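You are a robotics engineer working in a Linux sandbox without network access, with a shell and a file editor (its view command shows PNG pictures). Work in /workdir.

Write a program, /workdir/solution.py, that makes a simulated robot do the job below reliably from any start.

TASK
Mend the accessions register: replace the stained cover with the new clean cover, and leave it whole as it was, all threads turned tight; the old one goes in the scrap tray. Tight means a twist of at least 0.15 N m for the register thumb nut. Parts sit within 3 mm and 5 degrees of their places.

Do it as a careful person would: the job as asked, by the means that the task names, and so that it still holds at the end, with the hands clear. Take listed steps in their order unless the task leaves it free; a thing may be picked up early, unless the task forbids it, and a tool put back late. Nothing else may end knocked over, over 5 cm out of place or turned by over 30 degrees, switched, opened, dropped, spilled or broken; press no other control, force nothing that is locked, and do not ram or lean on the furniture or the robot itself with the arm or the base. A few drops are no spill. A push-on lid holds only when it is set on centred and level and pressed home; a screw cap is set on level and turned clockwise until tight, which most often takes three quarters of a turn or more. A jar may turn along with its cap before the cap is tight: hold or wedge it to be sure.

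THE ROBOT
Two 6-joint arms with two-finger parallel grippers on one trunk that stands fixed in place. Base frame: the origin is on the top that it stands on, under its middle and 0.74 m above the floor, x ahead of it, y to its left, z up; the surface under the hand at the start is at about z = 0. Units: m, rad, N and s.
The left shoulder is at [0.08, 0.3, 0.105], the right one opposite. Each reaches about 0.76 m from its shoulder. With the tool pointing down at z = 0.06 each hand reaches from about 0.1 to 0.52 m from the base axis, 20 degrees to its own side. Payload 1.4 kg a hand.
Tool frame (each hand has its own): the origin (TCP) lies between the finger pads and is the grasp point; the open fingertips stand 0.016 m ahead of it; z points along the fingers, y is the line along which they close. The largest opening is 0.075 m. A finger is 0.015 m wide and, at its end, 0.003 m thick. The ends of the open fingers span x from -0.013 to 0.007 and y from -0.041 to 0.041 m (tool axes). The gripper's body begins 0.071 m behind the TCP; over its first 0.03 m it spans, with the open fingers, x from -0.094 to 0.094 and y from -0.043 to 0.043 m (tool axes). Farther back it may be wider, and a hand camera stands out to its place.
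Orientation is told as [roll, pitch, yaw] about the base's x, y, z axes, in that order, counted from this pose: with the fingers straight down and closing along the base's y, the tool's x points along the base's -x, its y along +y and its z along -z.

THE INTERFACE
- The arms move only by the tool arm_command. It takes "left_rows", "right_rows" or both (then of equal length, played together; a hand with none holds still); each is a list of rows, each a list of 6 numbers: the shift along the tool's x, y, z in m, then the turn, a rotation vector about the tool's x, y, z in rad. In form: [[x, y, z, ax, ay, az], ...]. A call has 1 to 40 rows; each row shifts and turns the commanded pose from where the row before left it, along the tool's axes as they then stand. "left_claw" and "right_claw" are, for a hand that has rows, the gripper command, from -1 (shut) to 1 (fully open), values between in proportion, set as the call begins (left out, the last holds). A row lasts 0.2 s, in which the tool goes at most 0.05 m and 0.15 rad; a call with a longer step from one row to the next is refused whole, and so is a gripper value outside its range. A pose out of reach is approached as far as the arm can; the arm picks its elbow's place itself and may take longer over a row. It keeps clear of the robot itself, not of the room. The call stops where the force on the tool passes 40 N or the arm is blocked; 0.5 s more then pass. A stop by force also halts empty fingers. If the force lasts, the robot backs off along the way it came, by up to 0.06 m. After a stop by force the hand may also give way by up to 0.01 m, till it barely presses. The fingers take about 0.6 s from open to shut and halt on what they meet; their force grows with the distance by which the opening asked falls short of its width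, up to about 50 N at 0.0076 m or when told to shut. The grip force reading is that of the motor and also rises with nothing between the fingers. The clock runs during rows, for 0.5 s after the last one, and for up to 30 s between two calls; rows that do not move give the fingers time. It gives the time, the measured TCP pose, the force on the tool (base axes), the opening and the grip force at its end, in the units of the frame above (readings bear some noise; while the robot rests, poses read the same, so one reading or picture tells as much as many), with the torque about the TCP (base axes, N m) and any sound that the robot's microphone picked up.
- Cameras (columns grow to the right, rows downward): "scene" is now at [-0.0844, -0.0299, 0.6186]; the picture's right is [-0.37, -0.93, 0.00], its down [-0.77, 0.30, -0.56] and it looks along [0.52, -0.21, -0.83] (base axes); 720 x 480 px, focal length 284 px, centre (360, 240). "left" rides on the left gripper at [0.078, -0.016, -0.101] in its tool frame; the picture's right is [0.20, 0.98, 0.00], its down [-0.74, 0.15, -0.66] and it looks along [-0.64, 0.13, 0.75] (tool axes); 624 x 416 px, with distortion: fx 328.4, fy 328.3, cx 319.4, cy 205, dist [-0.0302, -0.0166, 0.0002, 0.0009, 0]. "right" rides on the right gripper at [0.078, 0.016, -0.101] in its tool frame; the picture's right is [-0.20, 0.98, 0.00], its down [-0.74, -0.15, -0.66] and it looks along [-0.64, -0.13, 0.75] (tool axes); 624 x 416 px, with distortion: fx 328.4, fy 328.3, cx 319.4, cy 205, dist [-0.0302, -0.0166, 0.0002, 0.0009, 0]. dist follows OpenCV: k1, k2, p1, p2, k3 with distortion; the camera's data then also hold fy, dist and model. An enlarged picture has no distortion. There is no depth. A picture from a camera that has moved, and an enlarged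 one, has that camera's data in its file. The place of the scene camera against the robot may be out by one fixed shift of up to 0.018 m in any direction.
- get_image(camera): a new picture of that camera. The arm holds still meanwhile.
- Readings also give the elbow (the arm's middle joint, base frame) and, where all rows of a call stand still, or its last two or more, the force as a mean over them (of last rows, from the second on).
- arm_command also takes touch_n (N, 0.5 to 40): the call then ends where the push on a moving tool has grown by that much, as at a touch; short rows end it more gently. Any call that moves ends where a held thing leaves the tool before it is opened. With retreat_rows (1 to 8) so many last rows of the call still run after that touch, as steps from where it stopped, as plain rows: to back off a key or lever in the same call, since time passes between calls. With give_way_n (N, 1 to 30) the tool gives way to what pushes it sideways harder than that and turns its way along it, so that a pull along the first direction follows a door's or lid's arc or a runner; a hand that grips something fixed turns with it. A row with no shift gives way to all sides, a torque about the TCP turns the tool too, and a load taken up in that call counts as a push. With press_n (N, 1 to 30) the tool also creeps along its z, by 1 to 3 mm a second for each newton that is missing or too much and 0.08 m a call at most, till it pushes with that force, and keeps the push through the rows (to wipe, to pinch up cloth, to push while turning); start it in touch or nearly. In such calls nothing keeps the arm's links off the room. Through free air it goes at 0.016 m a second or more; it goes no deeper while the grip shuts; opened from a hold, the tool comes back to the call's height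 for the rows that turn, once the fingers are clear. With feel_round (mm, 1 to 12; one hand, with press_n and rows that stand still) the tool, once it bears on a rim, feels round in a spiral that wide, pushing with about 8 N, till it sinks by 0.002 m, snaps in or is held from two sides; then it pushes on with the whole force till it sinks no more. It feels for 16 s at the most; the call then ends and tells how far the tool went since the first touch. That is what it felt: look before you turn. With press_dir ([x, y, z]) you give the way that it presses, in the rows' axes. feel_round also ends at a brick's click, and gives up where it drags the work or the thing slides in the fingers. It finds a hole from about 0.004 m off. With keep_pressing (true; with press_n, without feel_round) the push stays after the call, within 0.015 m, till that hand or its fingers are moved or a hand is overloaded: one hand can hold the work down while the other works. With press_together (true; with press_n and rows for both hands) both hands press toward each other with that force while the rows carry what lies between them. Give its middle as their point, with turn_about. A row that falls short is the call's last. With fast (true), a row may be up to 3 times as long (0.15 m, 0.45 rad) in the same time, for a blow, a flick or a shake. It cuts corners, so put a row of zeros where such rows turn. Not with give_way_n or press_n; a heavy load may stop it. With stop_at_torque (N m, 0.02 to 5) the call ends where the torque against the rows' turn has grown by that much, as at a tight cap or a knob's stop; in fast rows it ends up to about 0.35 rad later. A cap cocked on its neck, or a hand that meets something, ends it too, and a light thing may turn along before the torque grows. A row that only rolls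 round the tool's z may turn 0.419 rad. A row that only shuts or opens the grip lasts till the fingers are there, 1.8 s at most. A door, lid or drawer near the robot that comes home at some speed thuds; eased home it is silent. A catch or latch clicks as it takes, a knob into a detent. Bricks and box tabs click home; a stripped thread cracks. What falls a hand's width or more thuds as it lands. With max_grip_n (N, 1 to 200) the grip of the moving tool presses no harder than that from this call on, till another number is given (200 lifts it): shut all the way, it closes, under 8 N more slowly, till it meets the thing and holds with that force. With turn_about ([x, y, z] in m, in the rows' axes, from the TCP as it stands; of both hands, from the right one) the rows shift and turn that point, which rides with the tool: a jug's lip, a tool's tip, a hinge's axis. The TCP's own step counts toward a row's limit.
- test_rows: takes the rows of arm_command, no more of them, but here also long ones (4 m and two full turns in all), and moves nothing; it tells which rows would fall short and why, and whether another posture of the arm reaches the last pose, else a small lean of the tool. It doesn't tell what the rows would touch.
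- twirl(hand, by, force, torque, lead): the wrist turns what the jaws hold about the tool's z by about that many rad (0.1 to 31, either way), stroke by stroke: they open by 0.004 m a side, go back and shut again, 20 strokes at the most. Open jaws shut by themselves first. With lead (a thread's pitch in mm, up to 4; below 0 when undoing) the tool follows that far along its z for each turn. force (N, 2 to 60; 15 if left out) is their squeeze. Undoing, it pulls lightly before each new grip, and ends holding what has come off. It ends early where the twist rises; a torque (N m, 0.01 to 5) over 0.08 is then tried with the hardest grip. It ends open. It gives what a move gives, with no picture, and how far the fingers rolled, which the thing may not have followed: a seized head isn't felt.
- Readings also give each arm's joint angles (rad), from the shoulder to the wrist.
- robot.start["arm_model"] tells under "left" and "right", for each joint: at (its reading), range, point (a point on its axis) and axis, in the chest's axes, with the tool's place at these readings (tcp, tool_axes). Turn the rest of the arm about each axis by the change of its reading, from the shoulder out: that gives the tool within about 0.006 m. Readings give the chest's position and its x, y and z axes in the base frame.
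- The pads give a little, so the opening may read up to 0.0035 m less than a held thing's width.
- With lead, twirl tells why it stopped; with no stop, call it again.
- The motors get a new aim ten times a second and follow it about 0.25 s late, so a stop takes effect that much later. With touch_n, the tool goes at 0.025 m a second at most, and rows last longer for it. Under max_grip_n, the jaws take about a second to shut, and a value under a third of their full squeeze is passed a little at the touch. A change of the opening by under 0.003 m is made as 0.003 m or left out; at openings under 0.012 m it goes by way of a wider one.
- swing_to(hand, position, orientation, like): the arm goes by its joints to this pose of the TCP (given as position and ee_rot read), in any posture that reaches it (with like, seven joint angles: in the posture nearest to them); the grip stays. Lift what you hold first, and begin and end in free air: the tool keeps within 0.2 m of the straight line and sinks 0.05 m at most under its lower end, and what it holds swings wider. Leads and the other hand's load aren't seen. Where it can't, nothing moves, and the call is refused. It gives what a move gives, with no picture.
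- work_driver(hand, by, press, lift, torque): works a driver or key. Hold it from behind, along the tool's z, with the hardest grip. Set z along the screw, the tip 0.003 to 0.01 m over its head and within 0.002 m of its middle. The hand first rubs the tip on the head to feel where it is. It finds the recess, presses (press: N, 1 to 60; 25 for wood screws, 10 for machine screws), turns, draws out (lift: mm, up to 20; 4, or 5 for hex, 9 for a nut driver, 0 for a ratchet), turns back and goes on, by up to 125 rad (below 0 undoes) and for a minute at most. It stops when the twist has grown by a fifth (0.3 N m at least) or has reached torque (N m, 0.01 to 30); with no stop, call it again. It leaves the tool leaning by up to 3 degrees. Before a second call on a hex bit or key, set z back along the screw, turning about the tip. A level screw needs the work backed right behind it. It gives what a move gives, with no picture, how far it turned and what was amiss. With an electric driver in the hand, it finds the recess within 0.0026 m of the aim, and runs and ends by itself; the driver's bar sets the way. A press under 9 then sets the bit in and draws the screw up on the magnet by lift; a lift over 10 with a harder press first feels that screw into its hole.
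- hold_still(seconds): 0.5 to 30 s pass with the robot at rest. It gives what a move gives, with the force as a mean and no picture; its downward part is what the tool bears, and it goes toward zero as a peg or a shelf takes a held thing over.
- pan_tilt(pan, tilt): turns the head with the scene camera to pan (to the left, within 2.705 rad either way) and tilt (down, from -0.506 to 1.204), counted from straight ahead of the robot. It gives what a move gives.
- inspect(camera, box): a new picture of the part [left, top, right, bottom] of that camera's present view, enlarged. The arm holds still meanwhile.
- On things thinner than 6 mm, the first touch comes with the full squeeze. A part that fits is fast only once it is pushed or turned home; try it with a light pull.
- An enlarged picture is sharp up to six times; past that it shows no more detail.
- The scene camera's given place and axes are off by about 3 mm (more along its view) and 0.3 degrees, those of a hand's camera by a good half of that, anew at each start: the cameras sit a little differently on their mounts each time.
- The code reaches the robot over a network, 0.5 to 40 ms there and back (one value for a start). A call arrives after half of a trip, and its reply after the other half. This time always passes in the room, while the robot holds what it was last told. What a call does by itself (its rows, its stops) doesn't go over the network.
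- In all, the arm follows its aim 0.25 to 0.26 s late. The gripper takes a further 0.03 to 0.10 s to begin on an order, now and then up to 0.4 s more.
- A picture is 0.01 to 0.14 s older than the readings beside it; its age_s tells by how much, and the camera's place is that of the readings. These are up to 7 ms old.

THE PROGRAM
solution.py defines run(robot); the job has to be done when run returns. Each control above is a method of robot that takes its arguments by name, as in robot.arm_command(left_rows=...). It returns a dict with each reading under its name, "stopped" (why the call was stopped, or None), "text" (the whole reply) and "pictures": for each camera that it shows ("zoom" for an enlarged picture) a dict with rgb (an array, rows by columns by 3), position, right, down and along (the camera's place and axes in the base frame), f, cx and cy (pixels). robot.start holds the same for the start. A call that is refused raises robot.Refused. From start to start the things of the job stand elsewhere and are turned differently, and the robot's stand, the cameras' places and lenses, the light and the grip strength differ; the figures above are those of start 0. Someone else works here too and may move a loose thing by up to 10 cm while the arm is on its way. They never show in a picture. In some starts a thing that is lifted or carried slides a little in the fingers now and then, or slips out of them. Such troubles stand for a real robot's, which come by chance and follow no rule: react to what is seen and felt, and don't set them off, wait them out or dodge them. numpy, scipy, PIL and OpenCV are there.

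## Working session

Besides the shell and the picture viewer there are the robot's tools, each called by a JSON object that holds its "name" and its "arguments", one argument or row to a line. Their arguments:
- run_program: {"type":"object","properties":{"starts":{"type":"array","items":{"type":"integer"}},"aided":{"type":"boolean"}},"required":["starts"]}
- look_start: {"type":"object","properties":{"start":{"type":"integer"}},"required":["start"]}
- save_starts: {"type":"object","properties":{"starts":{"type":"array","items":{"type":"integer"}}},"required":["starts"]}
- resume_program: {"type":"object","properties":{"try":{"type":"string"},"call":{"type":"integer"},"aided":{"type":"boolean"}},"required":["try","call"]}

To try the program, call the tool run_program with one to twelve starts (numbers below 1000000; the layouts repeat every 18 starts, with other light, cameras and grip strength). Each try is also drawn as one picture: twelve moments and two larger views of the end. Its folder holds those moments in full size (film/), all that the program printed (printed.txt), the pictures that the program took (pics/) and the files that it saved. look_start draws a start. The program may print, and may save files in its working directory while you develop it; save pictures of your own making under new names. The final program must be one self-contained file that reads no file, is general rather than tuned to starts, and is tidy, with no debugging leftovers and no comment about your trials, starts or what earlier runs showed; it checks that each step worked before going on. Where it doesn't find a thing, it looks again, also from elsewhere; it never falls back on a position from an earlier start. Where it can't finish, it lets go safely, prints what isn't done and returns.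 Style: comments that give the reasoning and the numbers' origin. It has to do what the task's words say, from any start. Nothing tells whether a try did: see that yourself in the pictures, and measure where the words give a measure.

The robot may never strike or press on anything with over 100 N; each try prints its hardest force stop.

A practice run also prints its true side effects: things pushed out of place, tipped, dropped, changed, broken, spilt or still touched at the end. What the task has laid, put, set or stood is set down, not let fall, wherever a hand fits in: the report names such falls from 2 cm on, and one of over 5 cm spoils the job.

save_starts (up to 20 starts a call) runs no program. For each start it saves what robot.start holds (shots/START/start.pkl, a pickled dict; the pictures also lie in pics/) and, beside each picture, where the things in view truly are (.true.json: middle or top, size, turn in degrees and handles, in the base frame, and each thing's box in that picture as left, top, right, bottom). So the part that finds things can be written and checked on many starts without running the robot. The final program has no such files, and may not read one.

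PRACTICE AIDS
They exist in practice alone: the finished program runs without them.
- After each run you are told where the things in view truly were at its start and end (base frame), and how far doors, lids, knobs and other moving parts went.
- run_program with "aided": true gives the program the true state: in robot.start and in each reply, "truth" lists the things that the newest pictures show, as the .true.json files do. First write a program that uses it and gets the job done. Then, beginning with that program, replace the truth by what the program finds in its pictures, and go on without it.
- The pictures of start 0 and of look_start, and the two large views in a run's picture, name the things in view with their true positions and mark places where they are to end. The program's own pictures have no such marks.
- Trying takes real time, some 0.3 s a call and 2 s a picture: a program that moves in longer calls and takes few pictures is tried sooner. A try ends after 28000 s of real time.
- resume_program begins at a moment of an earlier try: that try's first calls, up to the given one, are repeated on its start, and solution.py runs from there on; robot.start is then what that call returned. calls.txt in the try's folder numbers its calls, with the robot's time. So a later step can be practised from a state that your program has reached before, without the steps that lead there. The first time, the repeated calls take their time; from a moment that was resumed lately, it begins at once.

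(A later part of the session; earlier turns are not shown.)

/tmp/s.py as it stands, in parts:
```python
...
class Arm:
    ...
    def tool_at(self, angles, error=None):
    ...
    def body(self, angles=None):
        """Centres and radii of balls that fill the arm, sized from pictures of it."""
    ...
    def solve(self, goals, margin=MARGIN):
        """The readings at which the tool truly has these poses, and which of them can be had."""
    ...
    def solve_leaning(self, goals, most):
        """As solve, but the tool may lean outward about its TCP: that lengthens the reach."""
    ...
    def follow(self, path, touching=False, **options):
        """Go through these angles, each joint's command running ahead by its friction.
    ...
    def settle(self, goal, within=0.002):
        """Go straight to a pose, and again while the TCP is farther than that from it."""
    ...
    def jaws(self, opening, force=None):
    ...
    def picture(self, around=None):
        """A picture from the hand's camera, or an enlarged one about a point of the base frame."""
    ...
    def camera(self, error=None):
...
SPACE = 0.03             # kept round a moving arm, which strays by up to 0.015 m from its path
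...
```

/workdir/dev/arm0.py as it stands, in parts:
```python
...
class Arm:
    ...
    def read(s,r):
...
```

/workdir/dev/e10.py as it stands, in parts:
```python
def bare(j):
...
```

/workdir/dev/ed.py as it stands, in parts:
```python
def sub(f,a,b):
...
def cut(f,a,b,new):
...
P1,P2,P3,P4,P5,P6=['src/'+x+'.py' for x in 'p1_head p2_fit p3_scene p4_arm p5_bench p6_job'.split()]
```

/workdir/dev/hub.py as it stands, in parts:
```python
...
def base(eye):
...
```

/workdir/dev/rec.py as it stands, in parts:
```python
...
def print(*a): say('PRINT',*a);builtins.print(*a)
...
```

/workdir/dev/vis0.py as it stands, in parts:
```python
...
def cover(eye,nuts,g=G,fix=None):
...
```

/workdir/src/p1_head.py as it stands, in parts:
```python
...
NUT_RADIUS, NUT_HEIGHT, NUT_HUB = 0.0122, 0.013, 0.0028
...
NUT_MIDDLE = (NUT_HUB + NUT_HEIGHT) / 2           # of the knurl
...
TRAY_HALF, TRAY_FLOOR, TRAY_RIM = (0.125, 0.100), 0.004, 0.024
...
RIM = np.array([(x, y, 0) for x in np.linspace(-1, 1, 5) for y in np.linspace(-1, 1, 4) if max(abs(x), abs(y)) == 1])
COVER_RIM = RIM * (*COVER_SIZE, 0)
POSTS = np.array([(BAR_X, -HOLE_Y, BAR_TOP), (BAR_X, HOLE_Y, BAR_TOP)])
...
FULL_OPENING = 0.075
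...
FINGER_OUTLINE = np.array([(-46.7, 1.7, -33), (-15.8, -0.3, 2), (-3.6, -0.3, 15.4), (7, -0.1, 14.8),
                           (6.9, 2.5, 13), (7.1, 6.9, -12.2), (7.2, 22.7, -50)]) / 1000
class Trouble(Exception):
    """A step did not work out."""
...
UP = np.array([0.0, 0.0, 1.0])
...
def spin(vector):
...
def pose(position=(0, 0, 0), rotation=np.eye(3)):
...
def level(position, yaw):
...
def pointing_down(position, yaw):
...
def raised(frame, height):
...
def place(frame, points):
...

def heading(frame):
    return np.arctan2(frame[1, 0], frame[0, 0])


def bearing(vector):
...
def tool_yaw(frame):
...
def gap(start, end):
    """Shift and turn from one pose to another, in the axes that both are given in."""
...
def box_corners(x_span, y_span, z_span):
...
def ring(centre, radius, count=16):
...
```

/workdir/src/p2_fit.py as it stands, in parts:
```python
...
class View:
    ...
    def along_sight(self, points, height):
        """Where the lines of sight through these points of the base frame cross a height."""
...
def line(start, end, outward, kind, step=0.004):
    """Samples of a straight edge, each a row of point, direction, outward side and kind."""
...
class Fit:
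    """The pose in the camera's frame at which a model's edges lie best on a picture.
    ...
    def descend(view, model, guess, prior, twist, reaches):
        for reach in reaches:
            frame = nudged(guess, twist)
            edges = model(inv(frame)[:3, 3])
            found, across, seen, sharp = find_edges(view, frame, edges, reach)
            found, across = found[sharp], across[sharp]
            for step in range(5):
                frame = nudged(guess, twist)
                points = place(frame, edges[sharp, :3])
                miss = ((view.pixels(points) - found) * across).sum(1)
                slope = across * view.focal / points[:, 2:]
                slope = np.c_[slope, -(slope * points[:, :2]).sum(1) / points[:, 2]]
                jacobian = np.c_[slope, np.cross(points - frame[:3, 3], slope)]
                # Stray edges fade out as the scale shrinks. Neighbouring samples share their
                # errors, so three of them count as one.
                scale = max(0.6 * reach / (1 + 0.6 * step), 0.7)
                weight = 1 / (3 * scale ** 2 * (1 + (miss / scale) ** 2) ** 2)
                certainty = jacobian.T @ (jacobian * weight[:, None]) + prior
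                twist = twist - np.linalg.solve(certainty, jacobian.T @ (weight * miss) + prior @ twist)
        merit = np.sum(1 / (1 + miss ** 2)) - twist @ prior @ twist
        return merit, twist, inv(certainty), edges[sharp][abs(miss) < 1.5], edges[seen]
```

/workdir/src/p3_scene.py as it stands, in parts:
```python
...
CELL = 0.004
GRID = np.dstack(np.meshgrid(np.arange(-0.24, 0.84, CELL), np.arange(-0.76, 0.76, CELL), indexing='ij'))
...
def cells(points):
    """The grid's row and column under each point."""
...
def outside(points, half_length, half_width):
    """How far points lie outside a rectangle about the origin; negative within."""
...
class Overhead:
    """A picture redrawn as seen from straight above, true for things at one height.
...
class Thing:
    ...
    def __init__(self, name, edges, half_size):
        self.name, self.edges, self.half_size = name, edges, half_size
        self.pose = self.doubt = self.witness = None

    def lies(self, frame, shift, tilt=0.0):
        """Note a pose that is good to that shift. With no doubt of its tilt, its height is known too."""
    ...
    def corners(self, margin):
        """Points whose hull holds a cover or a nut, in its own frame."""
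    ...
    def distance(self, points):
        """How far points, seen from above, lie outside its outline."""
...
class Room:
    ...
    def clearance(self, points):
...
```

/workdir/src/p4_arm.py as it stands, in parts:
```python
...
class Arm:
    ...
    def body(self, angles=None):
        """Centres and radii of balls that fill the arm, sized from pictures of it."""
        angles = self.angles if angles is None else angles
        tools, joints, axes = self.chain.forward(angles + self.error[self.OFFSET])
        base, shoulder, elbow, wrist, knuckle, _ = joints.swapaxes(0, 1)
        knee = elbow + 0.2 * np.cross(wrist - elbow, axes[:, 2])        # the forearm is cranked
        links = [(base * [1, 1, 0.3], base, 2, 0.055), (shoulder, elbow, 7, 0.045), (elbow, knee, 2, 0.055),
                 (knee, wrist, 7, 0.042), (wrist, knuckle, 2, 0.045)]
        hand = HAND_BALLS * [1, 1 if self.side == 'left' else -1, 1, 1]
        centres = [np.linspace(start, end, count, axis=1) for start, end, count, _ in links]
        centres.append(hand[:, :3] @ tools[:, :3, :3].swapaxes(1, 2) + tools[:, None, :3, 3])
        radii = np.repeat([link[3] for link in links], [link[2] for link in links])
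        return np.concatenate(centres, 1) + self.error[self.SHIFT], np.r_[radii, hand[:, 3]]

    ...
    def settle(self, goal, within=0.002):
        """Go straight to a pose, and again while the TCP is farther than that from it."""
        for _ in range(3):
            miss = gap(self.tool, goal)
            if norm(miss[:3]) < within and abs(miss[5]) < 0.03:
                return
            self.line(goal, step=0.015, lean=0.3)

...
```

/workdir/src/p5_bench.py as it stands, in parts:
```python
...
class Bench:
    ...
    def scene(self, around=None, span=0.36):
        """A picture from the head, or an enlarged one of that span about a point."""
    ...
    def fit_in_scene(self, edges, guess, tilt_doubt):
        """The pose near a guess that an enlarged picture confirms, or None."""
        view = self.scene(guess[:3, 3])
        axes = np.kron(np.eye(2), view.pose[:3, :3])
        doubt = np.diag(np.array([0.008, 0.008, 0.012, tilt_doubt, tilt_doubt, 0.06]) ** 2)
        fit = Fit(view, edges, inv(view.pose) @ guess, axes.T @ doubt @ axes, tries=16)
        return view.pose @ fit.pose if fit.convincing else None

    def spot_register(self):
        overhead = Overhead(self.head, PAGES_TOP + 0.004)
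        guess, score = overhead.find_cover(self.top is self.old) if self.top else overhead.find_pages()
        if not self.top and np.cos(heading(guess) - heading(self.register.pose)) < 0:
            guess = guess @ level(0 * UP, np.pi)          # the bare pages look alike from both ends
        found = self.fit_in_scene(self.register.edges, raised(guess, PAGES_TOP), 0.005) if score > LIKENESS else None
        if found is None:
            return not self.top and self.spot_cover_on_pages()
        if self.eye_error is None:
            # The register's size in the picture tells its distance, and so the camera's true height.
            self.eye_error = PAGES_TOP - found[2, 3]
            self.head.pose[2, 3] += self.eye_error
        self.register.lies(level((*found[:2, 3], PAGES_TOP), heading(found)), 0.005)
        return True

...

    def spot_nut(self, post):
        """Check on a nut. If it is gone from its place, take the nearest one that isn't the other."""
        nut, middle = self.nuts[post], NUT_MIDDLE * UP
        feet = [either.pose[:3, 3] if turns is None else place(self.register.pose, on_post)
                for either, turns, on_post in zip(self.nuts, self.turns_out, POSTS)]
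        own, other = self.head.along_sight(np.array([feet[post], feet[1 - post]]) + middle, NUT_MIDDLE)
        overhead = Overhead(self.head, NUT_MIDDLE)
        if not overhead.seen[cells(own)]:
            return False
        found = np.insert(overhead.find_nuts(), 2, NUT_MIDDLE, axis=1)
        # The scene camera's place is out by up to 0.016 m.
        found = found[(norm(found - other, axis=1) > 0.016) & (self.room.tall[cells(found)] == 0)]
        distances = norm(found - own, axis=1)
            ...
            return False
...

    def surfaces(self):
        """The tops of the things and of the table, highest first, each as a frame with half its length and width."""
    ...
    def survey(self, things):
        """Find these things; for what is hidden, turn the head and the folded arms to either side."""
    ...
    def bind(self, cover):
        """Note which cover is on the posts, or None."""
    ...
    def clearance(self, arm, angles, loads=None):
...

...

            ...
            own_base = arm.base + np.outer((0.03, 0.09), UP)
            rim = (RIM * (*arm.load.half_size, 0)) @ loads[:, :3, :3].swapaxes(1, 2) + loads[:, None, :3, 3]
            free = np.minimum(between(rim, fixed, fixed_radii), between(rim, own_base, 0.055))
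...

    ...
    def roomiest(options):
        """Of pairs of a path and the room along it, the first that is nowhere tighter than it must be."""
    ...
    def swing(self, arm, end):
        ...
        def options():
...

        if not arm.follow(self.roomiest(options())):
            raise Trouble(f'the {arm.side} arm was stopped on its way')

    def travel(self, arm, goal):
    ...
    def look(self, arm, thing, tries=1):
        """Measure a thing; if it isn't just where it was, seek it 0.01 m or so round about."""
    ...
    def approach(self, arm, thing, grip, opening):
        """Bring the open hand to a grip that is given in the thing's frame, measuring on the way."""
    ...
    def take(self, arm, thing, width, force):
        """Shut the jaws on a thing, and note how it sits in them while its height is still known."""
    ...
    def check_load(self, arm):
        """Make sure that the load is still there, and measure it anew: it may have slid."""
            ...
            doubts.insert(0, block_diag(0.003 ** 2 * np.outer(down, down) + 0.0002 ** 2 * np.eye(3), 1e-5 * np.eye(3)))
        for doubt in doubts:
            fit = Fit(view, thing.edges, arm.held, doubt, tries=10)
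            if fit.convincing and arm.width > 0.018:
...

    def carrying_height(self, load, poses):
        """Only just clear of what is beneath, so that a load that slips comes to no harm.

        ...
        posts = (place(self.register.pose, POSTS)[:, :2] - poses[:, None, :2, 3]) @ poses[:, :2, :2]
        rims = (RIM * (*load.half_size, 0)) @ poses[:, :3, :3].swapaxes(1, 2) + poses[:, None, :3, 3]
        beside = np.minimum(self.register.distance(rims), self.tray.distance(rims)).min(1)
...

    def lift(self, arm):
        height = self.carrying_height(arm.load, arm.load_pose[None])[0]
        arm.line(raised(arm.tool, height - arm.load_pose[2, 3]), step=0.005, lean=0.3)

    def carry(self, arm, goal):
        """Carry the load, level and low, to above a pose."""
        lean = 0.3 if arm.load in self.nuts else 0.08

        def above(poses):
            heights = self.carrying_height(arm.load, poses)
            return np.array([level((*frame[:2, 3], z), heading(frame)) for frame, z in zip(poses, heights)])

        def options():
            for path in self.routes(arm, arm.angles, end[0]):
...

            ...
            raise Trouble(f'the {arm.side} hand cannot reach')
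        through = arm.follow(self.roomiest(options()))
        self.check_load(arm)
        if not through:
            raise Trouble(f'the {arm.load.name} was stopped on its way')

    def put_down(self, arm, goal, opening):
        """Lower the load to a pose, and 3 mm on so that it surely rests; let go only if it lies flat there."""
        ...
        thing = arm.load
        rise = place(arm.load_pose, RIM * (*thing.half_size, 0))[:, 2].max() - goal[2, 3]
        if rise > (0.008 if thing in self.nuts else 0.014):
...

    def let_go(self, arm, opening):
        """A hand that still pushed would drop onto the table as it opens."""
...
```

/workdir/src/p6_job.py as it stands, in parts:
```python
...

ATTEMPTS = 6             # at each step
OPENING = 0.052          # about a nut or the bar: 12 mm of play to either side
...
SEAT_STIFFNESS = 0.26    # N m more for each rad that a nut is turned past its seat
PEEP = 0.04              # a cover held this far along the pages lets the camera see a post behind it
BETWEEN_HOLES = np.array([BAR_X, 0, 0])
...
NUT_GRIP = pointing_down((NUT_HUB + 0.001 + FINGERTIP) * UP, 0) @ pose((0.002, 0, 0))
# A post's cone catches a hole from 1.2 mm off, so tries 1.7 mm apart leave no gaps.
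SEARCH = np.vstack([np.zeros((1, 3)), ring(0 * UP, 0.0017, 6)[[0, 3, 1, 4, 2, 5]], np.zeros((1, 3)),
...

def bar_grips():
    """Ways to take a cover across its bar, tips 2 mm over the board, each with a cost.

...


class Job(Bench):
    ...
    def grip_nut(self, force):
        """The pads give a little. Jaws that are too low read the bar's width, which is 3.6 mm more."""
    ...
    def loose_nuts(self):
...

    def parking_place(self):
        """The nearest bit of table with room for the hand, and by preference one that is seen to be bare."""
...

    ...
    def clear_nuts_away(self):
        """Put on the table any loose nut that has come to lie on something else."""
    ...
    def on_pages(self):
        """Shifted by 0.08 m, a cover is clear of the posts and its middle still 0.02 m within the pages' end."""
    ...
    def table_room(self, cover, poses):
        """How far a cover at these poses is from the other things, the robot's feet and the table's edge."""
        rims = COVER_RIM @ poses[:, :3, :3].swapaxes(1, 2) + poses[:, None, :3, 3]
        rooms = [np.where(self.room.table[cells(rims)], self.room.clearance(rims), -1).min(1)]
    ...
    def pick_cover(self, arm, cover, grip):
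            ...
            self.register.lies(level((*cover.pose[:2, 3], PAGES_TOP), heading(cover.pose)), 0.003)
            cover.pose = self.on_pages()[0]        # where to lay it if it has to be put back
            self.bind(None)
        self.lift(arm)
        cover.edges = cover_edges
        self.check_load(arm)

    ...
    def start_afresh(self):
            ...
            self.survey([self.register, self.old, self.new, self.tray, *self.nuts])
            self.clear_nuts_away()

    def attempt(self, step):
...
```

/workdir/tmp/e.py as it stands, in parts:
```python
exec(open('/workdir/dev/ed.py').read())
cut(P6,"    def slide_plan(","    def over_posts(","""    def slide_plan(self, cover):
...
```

```bash
cd /workdir; sed -n 283,362p src/p6_job.py; cat dev/rec.py; cat dev/ed.py dev/mk.sh dev/e11.py dev/e12.py dev/att.py
```

```text
    def pick_nut(self, nut):
        """The hand is turned about the nut only as far as it must be to give the fingers room."""
        arm, foot = self.worker, nut.pose[:3, 3]
        turns = np.linspace(-1.6, 1.6, 9)
        frames = np.array([level(foot, bearing(foot - arm.base) + turn) for turn in turns])
        angles, reached = arm.solve_leaning(frames @ NUT_GRIP, 0.3)
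        fingers = foot + frames[:, None, :3, 1] * [[-0.03], [0.03]]
        beside = [thing for thing in (self.register, self.old, self.new, self.tray, *self.loose_nuts())
                  if thing.distance(foot) > 0]
        room = np.min([arm.own_room(angles)] + [thing.distance(fingers).min(1) for thing in beside], axis=0)
        nut.pose = frames[np.argmax(np.minimum(room, 0.015) - 0.001 * abs(turns) - ~reached)]
        nut.doubt, nut.witness = np.maximum(nut.doubt, [0.003, 0.003, 0, 0, 0, 0]), None
        self.approach(arm, nut, NUT_GRIP, OPENING)
        self.take(arm, nut, 2 * NUT_RADIUS, 50)
        self.lift(arm)

    def clear_nuts_away(self):
        """Put on the table any loose nut that has come to lie on something else."""
        for nut in self.loose_nuts():
            if nut.pose[2, 3] > 0.002:
                self.pick_nut(nut)
                self.park_nut()

    def take_nuts_off(self):
        for post in self.posts_near_first():
            if self.turns_out[post] is not None:
                self.reach_nut(post)
                self.unscrew(post)
                self.park_nut()

    def start_nut(self, post):
        """Set the nut in the jaws on its post and turn it till its thread holds."""
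        arm, register = self.worker, self.register
        sunk = self.viewing_grip(post) @ inv(arm.grip)
        on_tip = level((*POSTS[post, :2], POST_TOP - PAGES_TOP), heading(sunk))
        self.carry(arm, register.pose @ on_tip)
        register.lies(register.pose, 0.003)
        for offset in SEARCH:
            self.look(arm, register, tries=20)
            arm.settle(raised(register.pose @ on_tip @ pose(offset), 0.005) @ arm.grip)
            for _ in range(3):
                self.look(arm, register, tries=3)
                if arm.take_aim(register.pose @ on_tip @ pose(offset), 0 * UP):
                    break
            self.turns_out[post] = THREAD_TURNS
            arm.dip(register.pose @ on_tip, 0 * UP, POST_CONE + 0.003)
            # Once the nut is over the cone, 0.1 rad clockwise makes its thread bite.
            arm.turn_load(-0.3)
            self.look(arm, register, tries=3)
            if not self.comes_off():
                arm.load = None
                self.stroke(post, 0)
                return
            self.turns_out[post] = None
            self.lift(arm)
            self.carry(arm, register.pose @ on_tip)
        raise Trouble('a thumb nut does not go on its post')

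    def put_nuts_on(self):
        """The far one first, so that no nut is carried over the other."""
        for post in self.posts_near_first()[::-1]:
            if self.turns_out[post] is None:
                self.hold()
                self.pick_nut(self.nuts[post])
                self.start_nut(post)
            elif self.turns_out[post] != 0:
                self.reach_nut(post)
            else:
                continue
            self.screw_down(post)
            self.leave_nut()

    def tighten_in_turn(self):
        """Each nut squeezes the pages and so slackens the other: go on till one needs hardly any more."""
        for post in np.tile(self.posts_near_first()[::-1], 2):
            self.reach_nut(post)
            self.turns_out[post] = 0.0
            self.tighten(post)
            self.leave_nut()
            if -self.turns_out[post] * 2 * np.pi * SEAT_STIFFNESS < 0.08:

# ======== development only
import pickle, os, time, traceback, sys
np.set_printoptions(precision=3,suppress=True,linewidth=200)
class Rec:
    def __init__(s,robot): s.robot=robot; s.log=[]; s.start=robot.start; s.note={}; s.Refused=robot.Refused; s.last=robot.start; s.n=0; s.t=robot.start['time']
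    def __getattr__(s,name):
        def f(**kw):
            r=getattr(s.robot,name)(**kw);s.n+=1
            s.log.append(dict(name=name,kw=kw,r=r,note=dict(s.note),n=s.n))
            if 'time' in r: s.last=r;s.t=r['time']
            if r.get('stopped'): say('STOP',r['stopped'][:110])
            for k in r:
                if 'reach' in k or 'sound' in k or 'hear' in k or 'leant' in k: say('NOTE',k[:30],str(r[k])[:110])
            return r
        return f
    def save(s): pickle.dump(dict(start=s.start,log=s.log),open('log.pkl','wb'))
RB=None;OUT=None
def say(*a):
    OUT.write(f'[{RB.n} {RB.t:.0f}] '+' '.join(f'{x:.3f}' if isinstance(x,float) else str(x) for x in a)+'\n');OUT.flush()
def truth(name,r=None): return [level([*t['centre'][:2],t['foot_top_z'][0]],np.radians(t['yaw'])) for t in (r or RB.last).get('truth',[]) if t['name']==name and 'centre' in t]
def draw(view,frame,model,name=None):
    im=view.image.astype('u1');E=model(inv(frame)[:3,3]);found,across,seen,sharp=find_edges(view,frame,E,3);u=view.pixels(place(frame,E[:,:3]))
    good=sharp&(abs(((u-found)*across).sum(1))<1.5)
    for p,s,g in zip(u,seen,good):
        if s: cv2.circle(im,(int(round(p[0])),int(round(p[1]))),1,(0,255,0) if g else (0,128,255),-1)
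    if name: cv2.imwrite(name,im[...,::-1])
    return im
_fit=Fit.__init__
def _fit2(s,view,model,guess,doubt,tries=1):
    _fit(s,view,model,guess,doubt,tries)
    say('fit',model.__name__,'OK' if s.convincing else 'FAIL',s.matched,round(s.share,2),(s.twist[:3]*1e3).round(1),np.degrees(s.twist[3:]).round(1))
    draw(view,s.pose,model,f'f{RB.n:03d}.jpg')
Fit.__init__=_fit2
def _trace(cls,names):
    for name in names:
        if not hasattr(cls,name): continue
        def mk(name,f):
            def g(s,*a,**k):
                say('>',name,*[getattr(x,'side',None) or getattr(x,'name',None) or (x if np.isscalar(x) else '') for x in a]);return f(s,*a,**k)
            return g
        setattr(cls,name,mk(name,getattr(cls,name)))
_trace(Job,'survey hold release reach_nut unscrew park_nut take put_down pick_cover carry draw_near approach start_afresh start_nut tighten screw_down set_down pick_nut slide_down'.split())
_follow=Arm.follow
def _follow2(s,path,touching=False,**o):
    r=_follow(s,path,touching,**o);d=gap(s.tool_at(path[-1])[0],s.tool)
    say('  mv',s.side[0],len(path),'F' if o.get('fast') else '','T' if touching else '','tcp',(s.tool[:3,3]*1e3).round(1),'miss',(d[:3]*1e3).round(1),((s.angles-path[-1])*1e3).round(0).astype(int),'w',round(s.width*1e3,1),'F',s.reading('wrist_force'),'Mz',s.reading('moment')[2]);return r
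Arm.follow=_follow2
CK='/workdir/tmp/ck';os.makedirs(CK,exist_ok=True)
def _key(r): return '%.1f_%.4f_%.4f_%.4f'%(r['time'],r['left_position'][0],r['left_position'][1],r['right_position'][1])
class _P(pickle.Pickler):
    def persistent_id(s,o):
        if o is RB: return ('rb',)
        if isinstance(o,type(say)) and o.__name__.endswith('_edges'): return ('g',o.__name__)
        if isinstance(o,type) and globals().get(o.__name__) is o and o.__name__ in ('Job','Arm','Chain','Room','Thing','View','Nut'): return ('g',o.__name__)
class _U(pickle.Unpickler):
    def persistent_load(s,p): return RB if p[0]=='rb' else globals()[p[1]]
def checkpoint(job,label):
    r=RB.hold_still(seconds=.5);say('CHECKPOINT',label,'call',RB.n)
    _P(open(f'{CK}/{_key(r)}.pkl','wb')).dump((job,label,RB.n,{k:v for k,v in RB.start.items() if k!='pictures'}))
def restore():
    if RB.start['time']==0: return Job(RB),None
    job,label,RB.n,RB.start=_U(open(CK+'/'+min(os.listdir(CK),key=lambda f:norm((np.array(f[:-4].split('_'),float)-np.array(_key(RB.start).split('_'),float))*[.01,1,1,1])),'rb')).load();job.arms[0].other,job.arms[1].other=job.arms[::-1];return job,label
def stages(steps):
    job,label=restore();names=[n for n,_ in steps]
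    for n,f in steps[0 if label is None else names.index(label)+1:]:
        say('=====',n);f(job);checkpoint(job,n)
    return job
def run(robot):
    global RB,OUT
    RB=Rec(robot);OUT=open('trace.txt','w')
    try: go()
    except Exception: t='\n'.join(l[:150] for l in traceback.format_exc().split('\n') if l.strip(' ~^') and ' in g' not in l and 'say(' not in l);say(t[-900:]);print(t[-500:])
    finally: RB.save()
import builtins
def print(*a): say('PRINT',*a);builtins.print(*a)
_ta=Arm.take_aim
def _ta2(s,goal,point):
    n=RB.n;b=s.dip_steps(goal,point);r=_ta(s,goal,point);say('  aim',RB.n-n,(b[3:]*1e3).round(1),'->',(s.dip_steps(goal,point)[3:]*1e3).round(1));return r
Arm.take_aim=_ta2
_ms=Arm.measure
def _ms2(s,thing,view,tries=1):
    r=_ms(s,thing,view,tries)
    if s.load and thing.name=='register': say('  load in register',(place(inv(thing.pose)@s.load_pose,POSTS.mean(0)*[1,1,0] if s.load.half_size[0]>.05 else 0*UP)*1e3).round(1),'tilt',round(np.degrees(tilt_of(s.load_pose)),1))
    return r
Arm.measure=_ms2
def tell():
    T=RB.last.get('truth',[]);say('TRUTH',[(t['name'][-7:],t['centre'],t['yaw'],t['tilt']) for t in T if 'centre' in t and 'leaf' not in t['name']])
def whole(extra=()):
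    def step(name):
        def f(j):
            if not j.attempt(getattr(j,name)): j.free_hands();raise Exception('gave up '+name)
        return name,f
    return stages([step(n) for n in 'find_things draw_near_new_cover take_nuts_off scrap_old_cover fit_new_cover put_nuts_on tighten_in_turn check_all'.split()]+list(extra))
_tg=Job.tighten
def _tg2(s,post):
    a=s.turns_out[post];_tg(s,post);say('  TIGHTENED',post,float(a),'->',float(s.turns_out[post]),float(s.twist))
Job.tighten=_tg2
_co=Job.comes_off
def _co2(s):
    r=_co(s);say('  comes_off',r);return r
Job.comes_off=_co2
def sub(f,a,b):
    s=open('/workdir/'+f).read();assert s.count(a)==1,(f,a,s.count(a));open('/workdir/'+f,'w').write(s.replace(a,b))
def cut(f,a,b,new):
    s=open('/workdir/'+f).read();i=s.index(a);j=s.index(b,i) if b else len(s);open('/workdir/'+f,'w').write(s[:i]+new+s[j:])
P1,P2,P3,P4,P5,P6=['src/'+x+'.py' for x in 'p1_head p2_fit p3_scene p4_arm p5_bench p6_job'.split()]
cd /workdir; cat src/p*.py dev/rec.py dev/$1 > solution.py
def go(): whole()
ATTEMPTS=3
_st=Job.stroke
def _st2(s,post,share,fast=False):
    _st(s,post,share,fast)
    if not fast and 'truth' in RB.start:
        foot=s.nut_foot(post);r2=RB.get_image(camera=s.worker.side)
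        T=[t for t in r2.get('truth',[]) if 'nut' in t['name'] and 'centre' in t and norm(t['centre'][:2]-foot[:2])<.03]
        say('  NUT',post,'hand',round(s.turns_out[post]*360),'true',[(t['yaw'],t['centre'][2]) for t in T],'Mz',float(s.twist))
Job.stroke=_st2
def undo(j):
    for post in (0,1):
        j.reach_nut(post);j.wind_back(post,.1);j.grip_nut(50);out=[]
        for k in range(7):
            j.stroke(post,min(j.share_now(post)+(.03 if k<2 else .1),1));out.append((round(j.turns_out[post]*6.28,2),float(j.twist)))
        say('UNDO',post,[(round(float(a-out[0][0]),2),b) for a,b in out]);j.leave_nut()
def go(): whole([('undo',undo)])
exec(open('/workdir/dev/fitlib.py').read())
F=[]
for p in sorted(glob.glob('/workdir/tmp/fits_036*.pkl')):
    G=[f for f in pickle.load(open(p,'rb')) if f['model']=='nut_edges' and 'approach' in f['by'] and f['tries']==20]
    F+=G[1:3] if '110' in p else G[:2] if '122' in p else G[:1] if p[-5] in '03' else []
rng=np.random.default_rng(1);tries=int(sys.argv[1]);rot=float(sys.argv[2]);ims=[]
for f in F:
    v=mkview(f);cam=v.pose;res=[]
    for k in range(5):
        mid=place(cam@f['pose'],NUT_MIDDLE*UP)+rng.normal(0,1,3)*[.006,.006,.003];t=time.time()
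        A=[np.eye(3),spin((np.pi,0,0))]+[spin(a) for a in ring(0*UP,np.pi/2,6)]+[spin(a) for a in ring(0*UP,.6,4)]+[spin(a) for a in ring(0*UP,np.pi-.6,4)]
        for sh in (.008,.003,.002):
            fits=[Fit(v,nut_edges,inv(cam)@pose(mid,a)@pose(-NUT_MIDDLE*UP),np.diag(np.repeat([sh,rot],3)**2),tries) for a in A]
            b=max(fits,key=lambda x:x.merit);mid=place(cam@b.pose,NUT_MIDDLE*UP)
        res.append('%3.0f° %.0f/%d'%(np.degrees(np.arccos((cam@b.pose)[2,2])),b.merit,b.matched))
    print(f['run'],f['n'],res,round(time.time()-t,1),flush=True)
```

```bash
cd /workdir; for s in 110 122 124 125; do echo == $s; grep -E "PRINT|STOP|=====" runs/036_start$s/trace.txt | cut -c1-170 | head -24; done; python - <<'E'
import pickle,glob
s=pickle.load(open(sorted(glob.glob('shots/*/start.pkl'))[0],'rb'))
print(s['arm_model']['left']['range'], s['arm_model']['left']['at'])
E
cat dev/plan.py dev/fitlib.py dev/m.py dev/tr.sh
```

```text
== 110
[0 0] ===== find_things
[7 15] ===== draw_near_new_cover
[8 16] ===== take_nuts_off
[70 170] STOP stopped in row 10 (left hand): the held thing left the tool; the commanded pose is now the measured one
[72 170] PRINT Trouble: the thumb nut has slipped
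[157 357] ===== scrap_old_cover
[193 419] ===== fit_new_cover
[247 528] ===== put_nuts_on
[343 737] PRINT Trouble: the thumb nut is not where it was
[366 787] PRINT Trouble: the thumb nut is not where it was
[484 1037] ===== tighten_in_turn
[531 1108] ===== check_all
== 122
[0 0] ===== find_things
[7 15] ===== draw_near_new_cover
[8 16] ===== take_nuts_off
[66 162] STOP stopped in row 9 (left hand): the held thing left the tool; the commanded pose is now the measured one
[68 163] PRINT Trouble: the thumb nut has slipped
[83 191] PRINT Trouble: the thumb nut is not where it was
[92 208] PRINT Trouble: the thumb nut is not where it was
[100 222] PRINT Trouble: the thumb nut is not where it was
[108 237] PRINT Trouble: the thumb nut is not where it was
[116 251] PRINT Trouble: the thumb nut is not where it was
[116 251] PRINT eback (most recent call last):
== 124
[0 0] ===== find_things
[7 15] ===== draw_near_new_cover
[8 16] ===== take_nuts_off
[142 333] ===== scrap_old_cover
[195 431] ===== fit_new_cover
[206 450] STOP stopped in row 16 (left hand): the held thing left the tool; the commanded pose is now the measured one
[208 451] PRINT Trouble: the clean cover has slipped
[231 493] PRINT Trouble: the register cannot be found
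[252 538] PRINT Trouble: the register cannot be found
[273 582] PRINT Trouble: the register cannot be found
[294 622] PRINT Trouble: the register cannot be found
[315 665] PRINT Trouble: the register cannot be found
[315 665] PRINT eback (most recent call last):
== 125
[0 0] ===== find_things
[11 27] ===== draw_near_new_cover
[24 56] ===== take_nuts_off
[159 379] ===== scrap_old_cover
[193 440] ===== fit_new_cover
[201 454] PRINT Trouble: the left hand cannot get down to the clean cover
[233 519] PRINT Trouble: the register is not where it was
[273 599] PRINT Trouble: the register is not where it was
[302 649] PRINT Trouble: the register is not where it was
[333 702] PRINT Trouble: the register is not where it was
[352 739] PRINT Trouble: the clean cover is not where it was
[352 739] PRINT eback (most recent call last):
[[-2.58309, 3.01942], [-1.53589, 2.05949], [0.0, 0.0], [0.03491, 3.05433], [-1.53589, 1.53589], [0.03491, 3.10669], [-2.05949, 2.05949]] [0.01484, 0.07575, 0.00017, 1.77692, 1.29486, 1.55352, 0.01798]
exec(open('/workdir/dev/lib.py').read())
def setup(s):
    global Overhead
    rb=R();rb.start=shot(s);j=Job(rb);tr=shot_truth(s)
    j.register.lies(tpose(tr,'stained cover')[0],.001);j.old.lies(j.register.pose,.001);j.new.lies(tpose(tr,'clean cover')[0],.001);j.tray.lies(tpose(tr,'scrap tray')[0],.001)
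    lf=[t for t in tr if t['name']=='register leaflet'][0];L=level(lf['centre'],np.radians(lf['yaw']))
    ov=R();ov.seen=np.ones(GRID.shape[:2],bool);ov.wood=ov.seen;loc=(GRID-L[:2,3])@L[:2,:2];ov.white=(loc[...,1]>-.096)&(abs(loc[...,0])<.21+.3*(loc[...,1]+.096))
    for a in j.arms: a.angles=REST.copy()
    j.survey=lambda t:None;j.scene=lambda:None;_O=Overhead;Overhead=lambda *a:ov;j.find_things()
    for p in j.posts_near_first():
        a=j.worker;a.angles=j.arc(p,[.5],.02)[0];a.load=j.nuts[p];j.turns_out[p]=None;j.nuts[p].lies(j.parking_place()@inv(NUT_GRIP),.001);a.load=None
    a.angles=REST.copy();Overhead=_O
    return j
def moves(j,cover,goals):
    out=''
    for k in range(2):
        m=j.slide_plan(cover)
        if m: cover.pose=pose(m[2])@cover.pose;out+=f" slide {m[2][:2].round(2)} at {m[1][:2,3]}"
    for k in range(3):
        try: m=j.plan(cover,goals)
        except Trouble as e: return out+f' FAIL {e}'
        arm,grip,goal,last=m;arm.angles=arm.solve([level((*cover.pose[:2,3],j.carrying_height(cover,cover.pose[None])[0]),heading(cover.pose))@grip])[0][0]
        arm.mount=np.eye(4);arm.held=inv(grip);arm.load=cover;arm.follow=lambda p:setattr(arm,'p',p) or True;j.check_load=lambda a:None
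        try: j.carry(arm,goal);c=j.clearance(arm,arm.p,arm.tool_at(arm.p)@inv(grip));c=f'{c.min()*1e3:.0f}'+' o%.0f'%(arm.own_room(arm.p).min()*1e3)
        except Trouble as e: c='FAIL '+str(e)
        r=lambda P:norm(((P@grip)[:3,3]-arm.base)[:2])
        out+=f' [{arm.side[0]} t{tilt_of(grip):.2f} y{grip[1,3]*1e3:.0f} r{r(cover.pose):.2f}>{r(goal):.2f} c{c}'+('' if last else f' via {goal[:3,3].round(2)} {np.degrees(heading(goal)):.0f}')+']';cover.pose=goal;arm.angles=REST.copy();arm.load=None
        if last: return out
    return out+' FAIL many'
if __name__=='__main__':
  for s in range(18):
    j=setup(s);print(s,moves(j,j.old,j.in_tray()),'|',moves(j,j.new,j.over_posts()),flush=True)
exec(open('/workdir/dev/lib.py').read())
def loadfits(pat='*'):
    out=[]
    for p in sorted(glob.glob(f'/workdir/tmp/fits_{pat}.pkl')): out+=pickle.load(open(p,'rb'))
    return out
def mkview(f):
    v=View.__new__(View);v.__dict__.update(f['view']);v.image=v.image.astype(np.float32);return v
def minima(f,tries,scale=1,seed=1):
    v=mkview(f);m=globals()[f['model']];doubt=f['doubt'];guess=f['guess']
    starts=np.random.default_rng(seed).multivariate_normal(np.zeros(6),doubt*scale**2,tries)
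    blur=np.sqrt(np.trace(doubt[:3,:3])+0.05**2*np.trace(doubt[3:,3:]));widest=np.clip(1.5*blur*v.focal[0]/norm(guess[:3,3]),5,20)
    reaches=[r for r in (20,14,10,7,5,3,3) if r<=widest]
    return sorted([Fit.descend(v,m,guess,inv(doubt),t,reaches) for t in starts],key=lambda r:-r[0]),Fit.descend(v,m,guess,inv(doubt),f['twist'],[3])
import sys,cv2,numpy as np
run=sys.argv[1];ns=sys.argv[2:];ims=[cv2.resize(cv2.imread(f'/workdir/runs/{run}/f{int(n):03d}.jpg'),(624,416)) for n in ns]
for i,n in zip(ims,ns): cv2.putText(i,n,(5,20),0,.7,(255,255,0),2)
if len(ims)%2: ims.append(0*ims[0])
cv2.imwrite('/workdir/tmp/m.png',np.vstack([np.hstack(ims[k:k+2]) for k in range(0,len(ims),2)]))
awk -v a=$2 -v b=$3 '{n=substr($1,2)+0} n>=a&&n<=b' /workdir/runs/$1/trace.txt | cut -c1-${4:-165} | sed 's/  */ /g'
```

```bash
cd /workdir; cp -r src /tmp/src_mid; cat > tmp/edit1.py <<'E'
exec(open('/workdir/dev/ed.py').read())
sub(P1,'''def heading(frame):''','''def place_in_each(frames, points):
    return points @ frames[:, :3, :3].swapaxes(1, 2) + frames[:, None, :3, 3]


def heading(frame):''')
sub(P4,"centres.append(hand[:, :3] @ tools[:, :3, :3].swapaxes(1, 2) + tools[:, None, :3, 3])","centres.append(place_in_each(tools, hand[:, :3]))")
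sub(P5,"rim = (RIM * (*arm.load.half_size, 0)) @ loads[:, :3, :3].swapaxes(1, 2) + loads[:, None, :3, 3]","rim = place_in_each(loads, arm.load.rim)")
sub(P5,"rims = (RIM * (*load.half_size, 0)) @ poses[:, :3, :3].swapaxes(1, 2) + poses[:, None, :3, 3]","rims = place_in_each(poses, load.rim)")
sub(P5,"place(arm.load_pose, RIM * (*thing.half_size, 0))","place(arm.load_pose, thing.rim)")
sub(P6,"rims = COVER_RIM @ poses[:, :3, :3].swapaxes(1, 2) + poses[:, None, :3, 3]","rims = place_in_each(poses, COVER_RIM)")
sub(P3,'''        self.name, self.edges, self.half_size = name, edges, half_size
        self.pose = self.doubt = self.witness = None
''','''        self.name, self.edges, self.half_size, self.rim = name, edges, half_size, RIM * (*half_size, 0)
        self.pose = self.doubt = None
        self.witness = None               # the arm that has measured that pose, if one has
''')

# fits in the base frame
sub(P2,'''        return merit, twist, inv(certainty), edges[sharp][abs(miss) < 1.5], edges[seen]
''','''        return merit, twist, inv(certainty), edges[sharp][abs(miss) < 1.5], edges[seen]


def fit_in_base(view, model, guess, doubt, tries):
    """A fit whose poses and doubts are all in the base frame."""
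    axes = np.kron(np.eye(2), view.pose[:3, :3])
    fit = Fit(view, model, inv(view.pose) @ guess, axes.T @ doubt @ axes, tries)
    fit.pose, fit.doubt = view.pose @ fit.pose, axes @ fit.doubt @ axes.T
    return fit


def fit_fallen_nut(views, middle):
    """The pose of a nut that may lie any way up. From one side a tilted disc passes for its mirror image."""
    attitudes = [spin(axis) for tilt, count in ((0, 1), (0.6, 4), (np.pi / 2, 6), (np.pi - 0.6, 4), (np.pi, 1))
                 for axis in ring(0 * UP, tilt, count)]
    arm_doubt = np.diag(np.repeat([0.001, 0.02], 3) ** 2)          # between one view and the next
    best, most = None, -np.inf
    for shift in (0.008, 0.004, 0.002):
        views = views[::-1]
        for axes in attitudes:
            found, doubt, merit = pose(middle, axes) @ pose(-NUT_MIDDLE * UP), np.diag(np.repeat([shift, 0.25], 3) ** 2), 0
            for view in views:
                fit = fit_in_base(view, nut_edges, found, doubt, tries=8)
                found, doubt, merit = fit.pose, fit.doubt + arm_doubt, merit + fit.merit
            if merit > most:
                best, most = found, merit
        middle = place(best, NUT_MIDDLE * UP)
    return best
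''')
cut(P5,"        view = self.scene(guess[:3, 3])\n        axes =","    def spot_register",'''        # A cover that may be tilted may also lie higher than it seems.
        doubt = np.diag(np.array([0.008, 0.008, 0.012 + 0.05 * tilt_doubt, tilt_doubt, tilt_doubt, 0.06]) ** 2)
        fit = fit_in_base(self.scene(guess[:3, 3]), edges, guess, doubt, tries=16)
        return fit.pose if fit.convincing else None

''')
sub(P5,'''    def spot_nut(self, post):''','''    def nut_places(self):
        return np.array([nut.pose[:3, 3] if turns is None else place(self.register.pose, post)
                         for nut, turns, post in zip(self.nuts, self.turns_out, POSTS)])

    def spot_nut(self, post):''')
cut(P5,"        nut, middle = self.nuts[post], NUT_MIDDLE * UP","        overhead = Overhead(self.head, NUT_MIDDLE)",'''        nut = self.nuts[post]
        own, other = self.head.along_sight(self.nut_places()[[post, 1 - post]] + NUT_MIDDLE * UP, NUT_MIDDLE)
''')
cut(P5,"        for doubt in doubts:\n            fit = Fit(view, thing.edges, arm.held","    def carrying_height",'''        fits = [Fit(view, thing.edges, arm.held, doubt, tries=10) for doubt in doubts]
        fit = fits[0] if fits[0].convincing and 1.25 * fits[0].matched > fits[-1].matched else fits[-1]
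        if not fit.convincing or arm.width < 0.018:
            raise Trouble(f'the {thing.name} has slipped')
        arm.held = fit.pose

''')
cut(P5,"    def lift(self, arm):","        lean = 0.3 if arm.load in self.nuts else 0.08",'''    def lift(self, arm):
        """Straight up to the carrying height; a load that has lain tilted is levelled on the way."""
        here = arm.load_pose
        height = self.carrying_height(arm.load, here[None])[0]
        arm.line(level((*here[:2, 3], height), heading(here)) @ arm.grip, step=0.005, lean=0.3)

    def carry(self, arm, goal):
        self.move_load(arm, goal)
        self.check_load(arm)

    def move_load(self, arm, goal):
        """Take the load, level and low, to above a pose."""
''')
sub(P5,'''        through = arm.follow(self.roomiest(options()))
        self.check_load(arm)
        if not through:
            raise Trouble(f'the {arm.load.name} was stopped on its way')
''','''        if not arm.follow(self.roomiest(options())):
            raise Trouble(f'the {arm.load.name} has slipped or was stopped on its way')
''')
cut(P4,"        \"\"\"Go straight to a pose, and again while the TCP","            self.line(goal, step=0.015, lean=0.3)",'''        """Go straight to a pose, and again while the TCP is farther than that from it; less fussy each time."""
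        for slack in (1, 1, 1, 2, 3):
            miss = gap(self.tool, goal)
            if norm(miss[:3]) < slack * within and abs(miss[5]) < slack * 0.03:
                return
''')
sub(P6,"ATTEMPTS = 6  ","ATTEMPTS = 8  ")
sub(P6,"PEEP = 0.04 ","PEEP = 0.05 ")
sub(P6,'''# A post's cone catches''','''MOST_LEAN = 0.68         # of the hand about a nut on the table: its body then clears the table by 9 mm
# The open hand's foremost points in the tool's frame: its fingers, and the front of its body.
OPEN_HAND = np.vstack([(FINGER_OUTLINE + (0, OPENING / 2, 0)) * (1, side, 1) for side in (-1, 1)]
                      + [box_corners((-0.094, 0.094), np.linspace(-0.043, 0.043, 5), (-0.071,))])
# A post's cone catches''')
sub(P6,'''def bar_grips():''','''def leaning_grip(lean):
    """The grip about a nut, turned about the line between the pads."""
    return pose(NUT_MIDDLE * UP, spin((0, lean, 0))) @ pose(-NUT_MIDDLE * UP) @ NUT_GRIP


def bar_grips():''')
cut(P6,"    def parking_place(self):","    def take_nuts_off",'''    def crowding(self, nut, tools):
        """How short of 12 mm of room the open hand is at these poses; each low thing that it touches counts 1."""
        points = place_in_each(tools, OPEN_HAND)
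        other = self.nut_places()[1 - self.nuts.index(nut)]
        rooms = [np.maximum(abs(self.tray.distance(points)) - 0.003, points[..., 2] - TRAY_RIM)]
        for frame, *size in self.surfaces() + [(pose(other + NUT_HEIGHT * UP), *nut.half_size)]:
            local = place(inv(frame), points)
            rooms.append(np.maximum(outside(local, *size), local[..., 2]))
        return (np.maximum(1 - np.min(rooms, axis=2) / 0.012, 0) ** 2).sum(0)

    def parking_place(self, lean=0.0):
        """The nearest bit of table with room for the hand at that lean, by preference one that is seen to be bare."""
        arm, overhead = self.worker, Overhead(self.scene(), 0)
        taken = binary_opening(overhead.seen & ~overhead.wood) | ~self.room.table
        free = np.min([thing.distance(GRID) for thing in (self.register, self.new, self.tray, *self.loose_nuts())]
                      + [CELL * distance_transform_edt(~taken) + 0.01], axis=0)
        radius = norm(GRID - arm.base[:2], axis=2)
        # The wrist can lean far outward and to the sides, but not inward.
        turns = np.linspace(-1.6, 1.6, 5) if abs(lean) > 0.15 else [0]
        spots = GRID[(free > 0.045) & (radius > 0.19) & (radius < 0.4)][::5 * len(turns)]
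        if not len(spots):
            raise Trouble('there is no room to put a nut down')
        frames = np.array([level((*spot, 0), bearing(spot - arm.base[:2]) + turn) for spot in spots for turn in turns])
        spots, tools = frames[:, :3, 3], frames @ leaning_grip(lean)
        angles, reached = arm.solve(tools)
        reached &= arm.solve(raised(frames, 0.03) @ NUT_GRIP)[1]
        unseen = distance_transform_edt(overhead.seen)[cells(spots)] * CELL < 0.02
        room = np.minimum(self.clearance(arm, angles), 1.5 * SPACE)
        costs = norm(spots - arm.tool[:3, 3], axis=1) + 0.1 * unseen - 10 * room + self.crowding(arm.load, tools)
        return frames[np.argmin(costs + 100 * ~reached)]

    def park_nut(self):
        arm, nut, goal = self.worker, self.worker.load, self.parking_place()
        self.carry(arm, goal)
        self.put_down(arm, goal, OPENING)
        self.look(arm, nut, tries=20)

    def nut_grip(self, nut, leans):
        """The tool's pose across a nut's knurl: as nearly along its axis as these leans and the room allow."""
        arm, foot = self.worker, place(nut.pose, NUT_MIDDLE * UP) - NUT_MIDDLE * UP
        turns, leans = np.reshape(np.meshgrid(np.linspace(-2, 2, 41), leans), (2, -1))
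        tools = np.array([level(foot, bearing(foot - arm.base) + turn) @ leaning_grip(lean)
                          for turn, lean in zip(turns, leans)])
        # The fingertips stay 1 mm above whatever it lies on.
        floor = place(nut.pose, nut.corners(0))[:, 2].min() + 0.001
        tools[:, 2, 3] += np.maximum(floor - place_in_each(tools, OPEN_HAND)[..., 2].min(1), 0)
        angles, reached = arm.solve_leaning(tools, 0.3)
        tools = arm.tool_at(angles)
        _, across, along = (nut.pose[:3, 2] @ tools[:, :3, :3]).T
        cramped = np.maximum(SPACE - self.clearance(arm, angles), 0)
        costs = np.arccos(np.clip(-along, -1, 1)) + 3 * abs(across) + 0.1 * abs(turns) + 15 * cramped
        if not reached.any():
            raise Trouble('a thumb nut is out of reach')
        return tools[np.argmin(np.where(reached, costs + self.crowding(nut, tools), np.inf))]

    def pick_nut(self, nut):
        arm, grip = self.worker, self.nut_grip(nut, leans=[0])
        nut.lies(level(nut.pose[:3, 3], tool_yaw(grip)), 0.003)
        self.approach(arm, nut, NUT_GRIP, OPENING)
        self.take(arm, nut, 2 * NUT_RADIUS, 50)
        self.lift(arm)

    def examine(self, nut):
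        """Look at a nut from two sides to see how it lies."""
        arm, middle, views = self.worker, place(nut.pose, NUT_MIDDLE * UP), []
        arm.jaws(FULL_OPENING)
        for turn in (-0.8, 0.8):
            self.travel(arm, pointing_down((*middle[:2], 0.085), bearing(middle - arm.base) + turn))
            views.append(arm.picture(middle))
            views[-1].pose = arm.camera()
        nut.lies(fit_fallen_nut(views, middle), 0.002, tilt=0.02)
        self.look(arm, nut, tries=8)

    def turn_over(self, nut):
        """Take a nut with the hand leaning one way, and put it on the table with the hand leaning the other way."""
        arm, grip = self.worker, self.nut_grip(nut, leans=np.linspace(-MOST_LEAN, MOST_LEAN, 9))
        self.travel(arm, raised(grip, 0.07))
        arm.line(raised(grip, 0.015), opening=OPENING)
        arm.settle(grip)
        self.grip_nut(50)
        in_hand = inv(arm.tool) @ nut.pose
        sideways, _, upward = (NUT_GRIP @ in_hand)[:3, 2]
        lean = -np.clip(np.arctan2(sideways, upward), -MOST_LEAN, MOST_LEAN)
        # On its way it is treated as if it stood upright in the jaws.
        arm.load, arm.held = nut, inv(NUT_GRIP @ arm.mount)
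        self.lift(arm)
        goal = self.parking_place(lean)
        self.move_load(arm, goal)
        tool = goal @ leaning_grip(lean)
        lowest = place(tool, np.vstack([OPEN_HAND, place(in_hand, nut.corners(0))]))[:, 2].min()
        arm.line(raised(tool, 0.012 - lowest))
        arm.line(raised(tool, -0.003 - lowest), step=0.004, touching=True)
        self.let_go(arm, OPENING)

    def stand_up(self, nut):
        """Get a nut that has fallen to stand on its hub on the bare table.

        One regrip turns it by up to 78 degrees: from its face to its side, or from there to its hub.
        """
        for _ in range(5):
            self.examine(nut)
            foot = nut.pose[:3, 3]
            room = min(thing.distance(foot) for thing in (self.register, self.old, self.new, self.tray))
            if nut.pose[2, 2] > 0.98 and foot[2] < 0.006 and room > NUT_RADIUS:
                nut.lies(level((*foot[:2], 0), 0), 0.003)
                self.look(self.worker, nut, tries=8)
                return
            self.turn_over(nut)
            self.survey([nut])
        raise Trouble('a thumb nut does not stand upright')

''')
sub(P6,'''        """The far one first, so that no nut is carried over the other."""
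''','''        """The far one first, so that no nut is carried over the other."""
        for nut in self.loose_nuts():
            if not nut.witness:
                self.stand_up(nut)
''')
sub(P6,'''            self.clear_nuts_away()
''','''            for nut in self.loose_nuts():
                if nut.pose[2, 3] > 0.002:        # on something, and so in the way
                    self.stand_up(nut)
''')
sub(P6,'''            cover.pose = self.on_pages()[0]        # where to lay it if it has to be put back
            self.bind(None)
''','''            self.bind(None)
        if cover.pose[2, 3] > 0.008:
            cover.pose = self.on_pages()[0]        # where to lay it if it has to be put back
''')
E
python tmp/edit1.py; sed -i "s/set_down pick_nut slide_down'/set_down pick_nut slide_down examine turn_over stand_up move_load'/" dev/rec.py; cat dev/lib.py; grep -n "own + 2" src/p3_scene.py
```

```text
import glob,pickle,time,json,os,sys
exec(''.join(open(f).read() for f in sorted(glob.glob('/workdir/src/p*.py'))))
np.set_printoptions(precision=3,suppress=True,linewidth=200)
def loadlog(run): return pickle.load(open(f'/workdir/runs/{run}/log.pkl','rb'))
def shot(s): return pickle.load(open(f'/workdir/shots/{s}/start.pkl','rb'))
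def shot_truth(s): return json.load(open(glob.glob(f'/workdir/shots/{s}/pics/*scene*.true.json')[0]))['things']
def tpose(things,name): return [level([*t['centre'][:2],t['foot_top_z'][0]],np.radians(t['yaw'])) for t in things if t['name']==name and 'centre' in t]
def montage(ims,cols,name,rgb=True):
    h=max(i.shape[0] for i in ims);w=max(i.shape[1] for i in ims);W=np.zeros((h*((len(ims)+cols-1)//cols),w*cols,3),'u1')
    for k,i in enumerate(ims):
        if i.ndim==2: i=np.dstack([i]*3)
        W[k//cols*h:k//cols*h+i.shape[0],k%cols*w:k%cols*w+i.shape[1]]=np.clip(i,0,255)
    cv2.imwrite(name,W[...,::-1] if rgb else W)
def draw(view,frame,model,name=None):
    im=view.image.astype('u1');E=model(inv(frame)[:3,3]);found,across,seen,sharp=find_edges(view,frame,E,3);u=view.pixels(place(frame,E[:,:3]))
    good=sharp&(abs(((u-found)*across).sum(1))<1.5)
    for p,s,g in zip(u,seen,good):
        if s: cv2.circle(im,(int(round(p[0])),int(round(p[1]))),1,(0,255,0) if g else (0,128,255),-1)
    if name: cv2.imwrite(name,im[...,::-1])
    return im
class R: pass
100:                (telling_part, own, ~own + 2 * other), (board, own | other, ~own & ~other),
```

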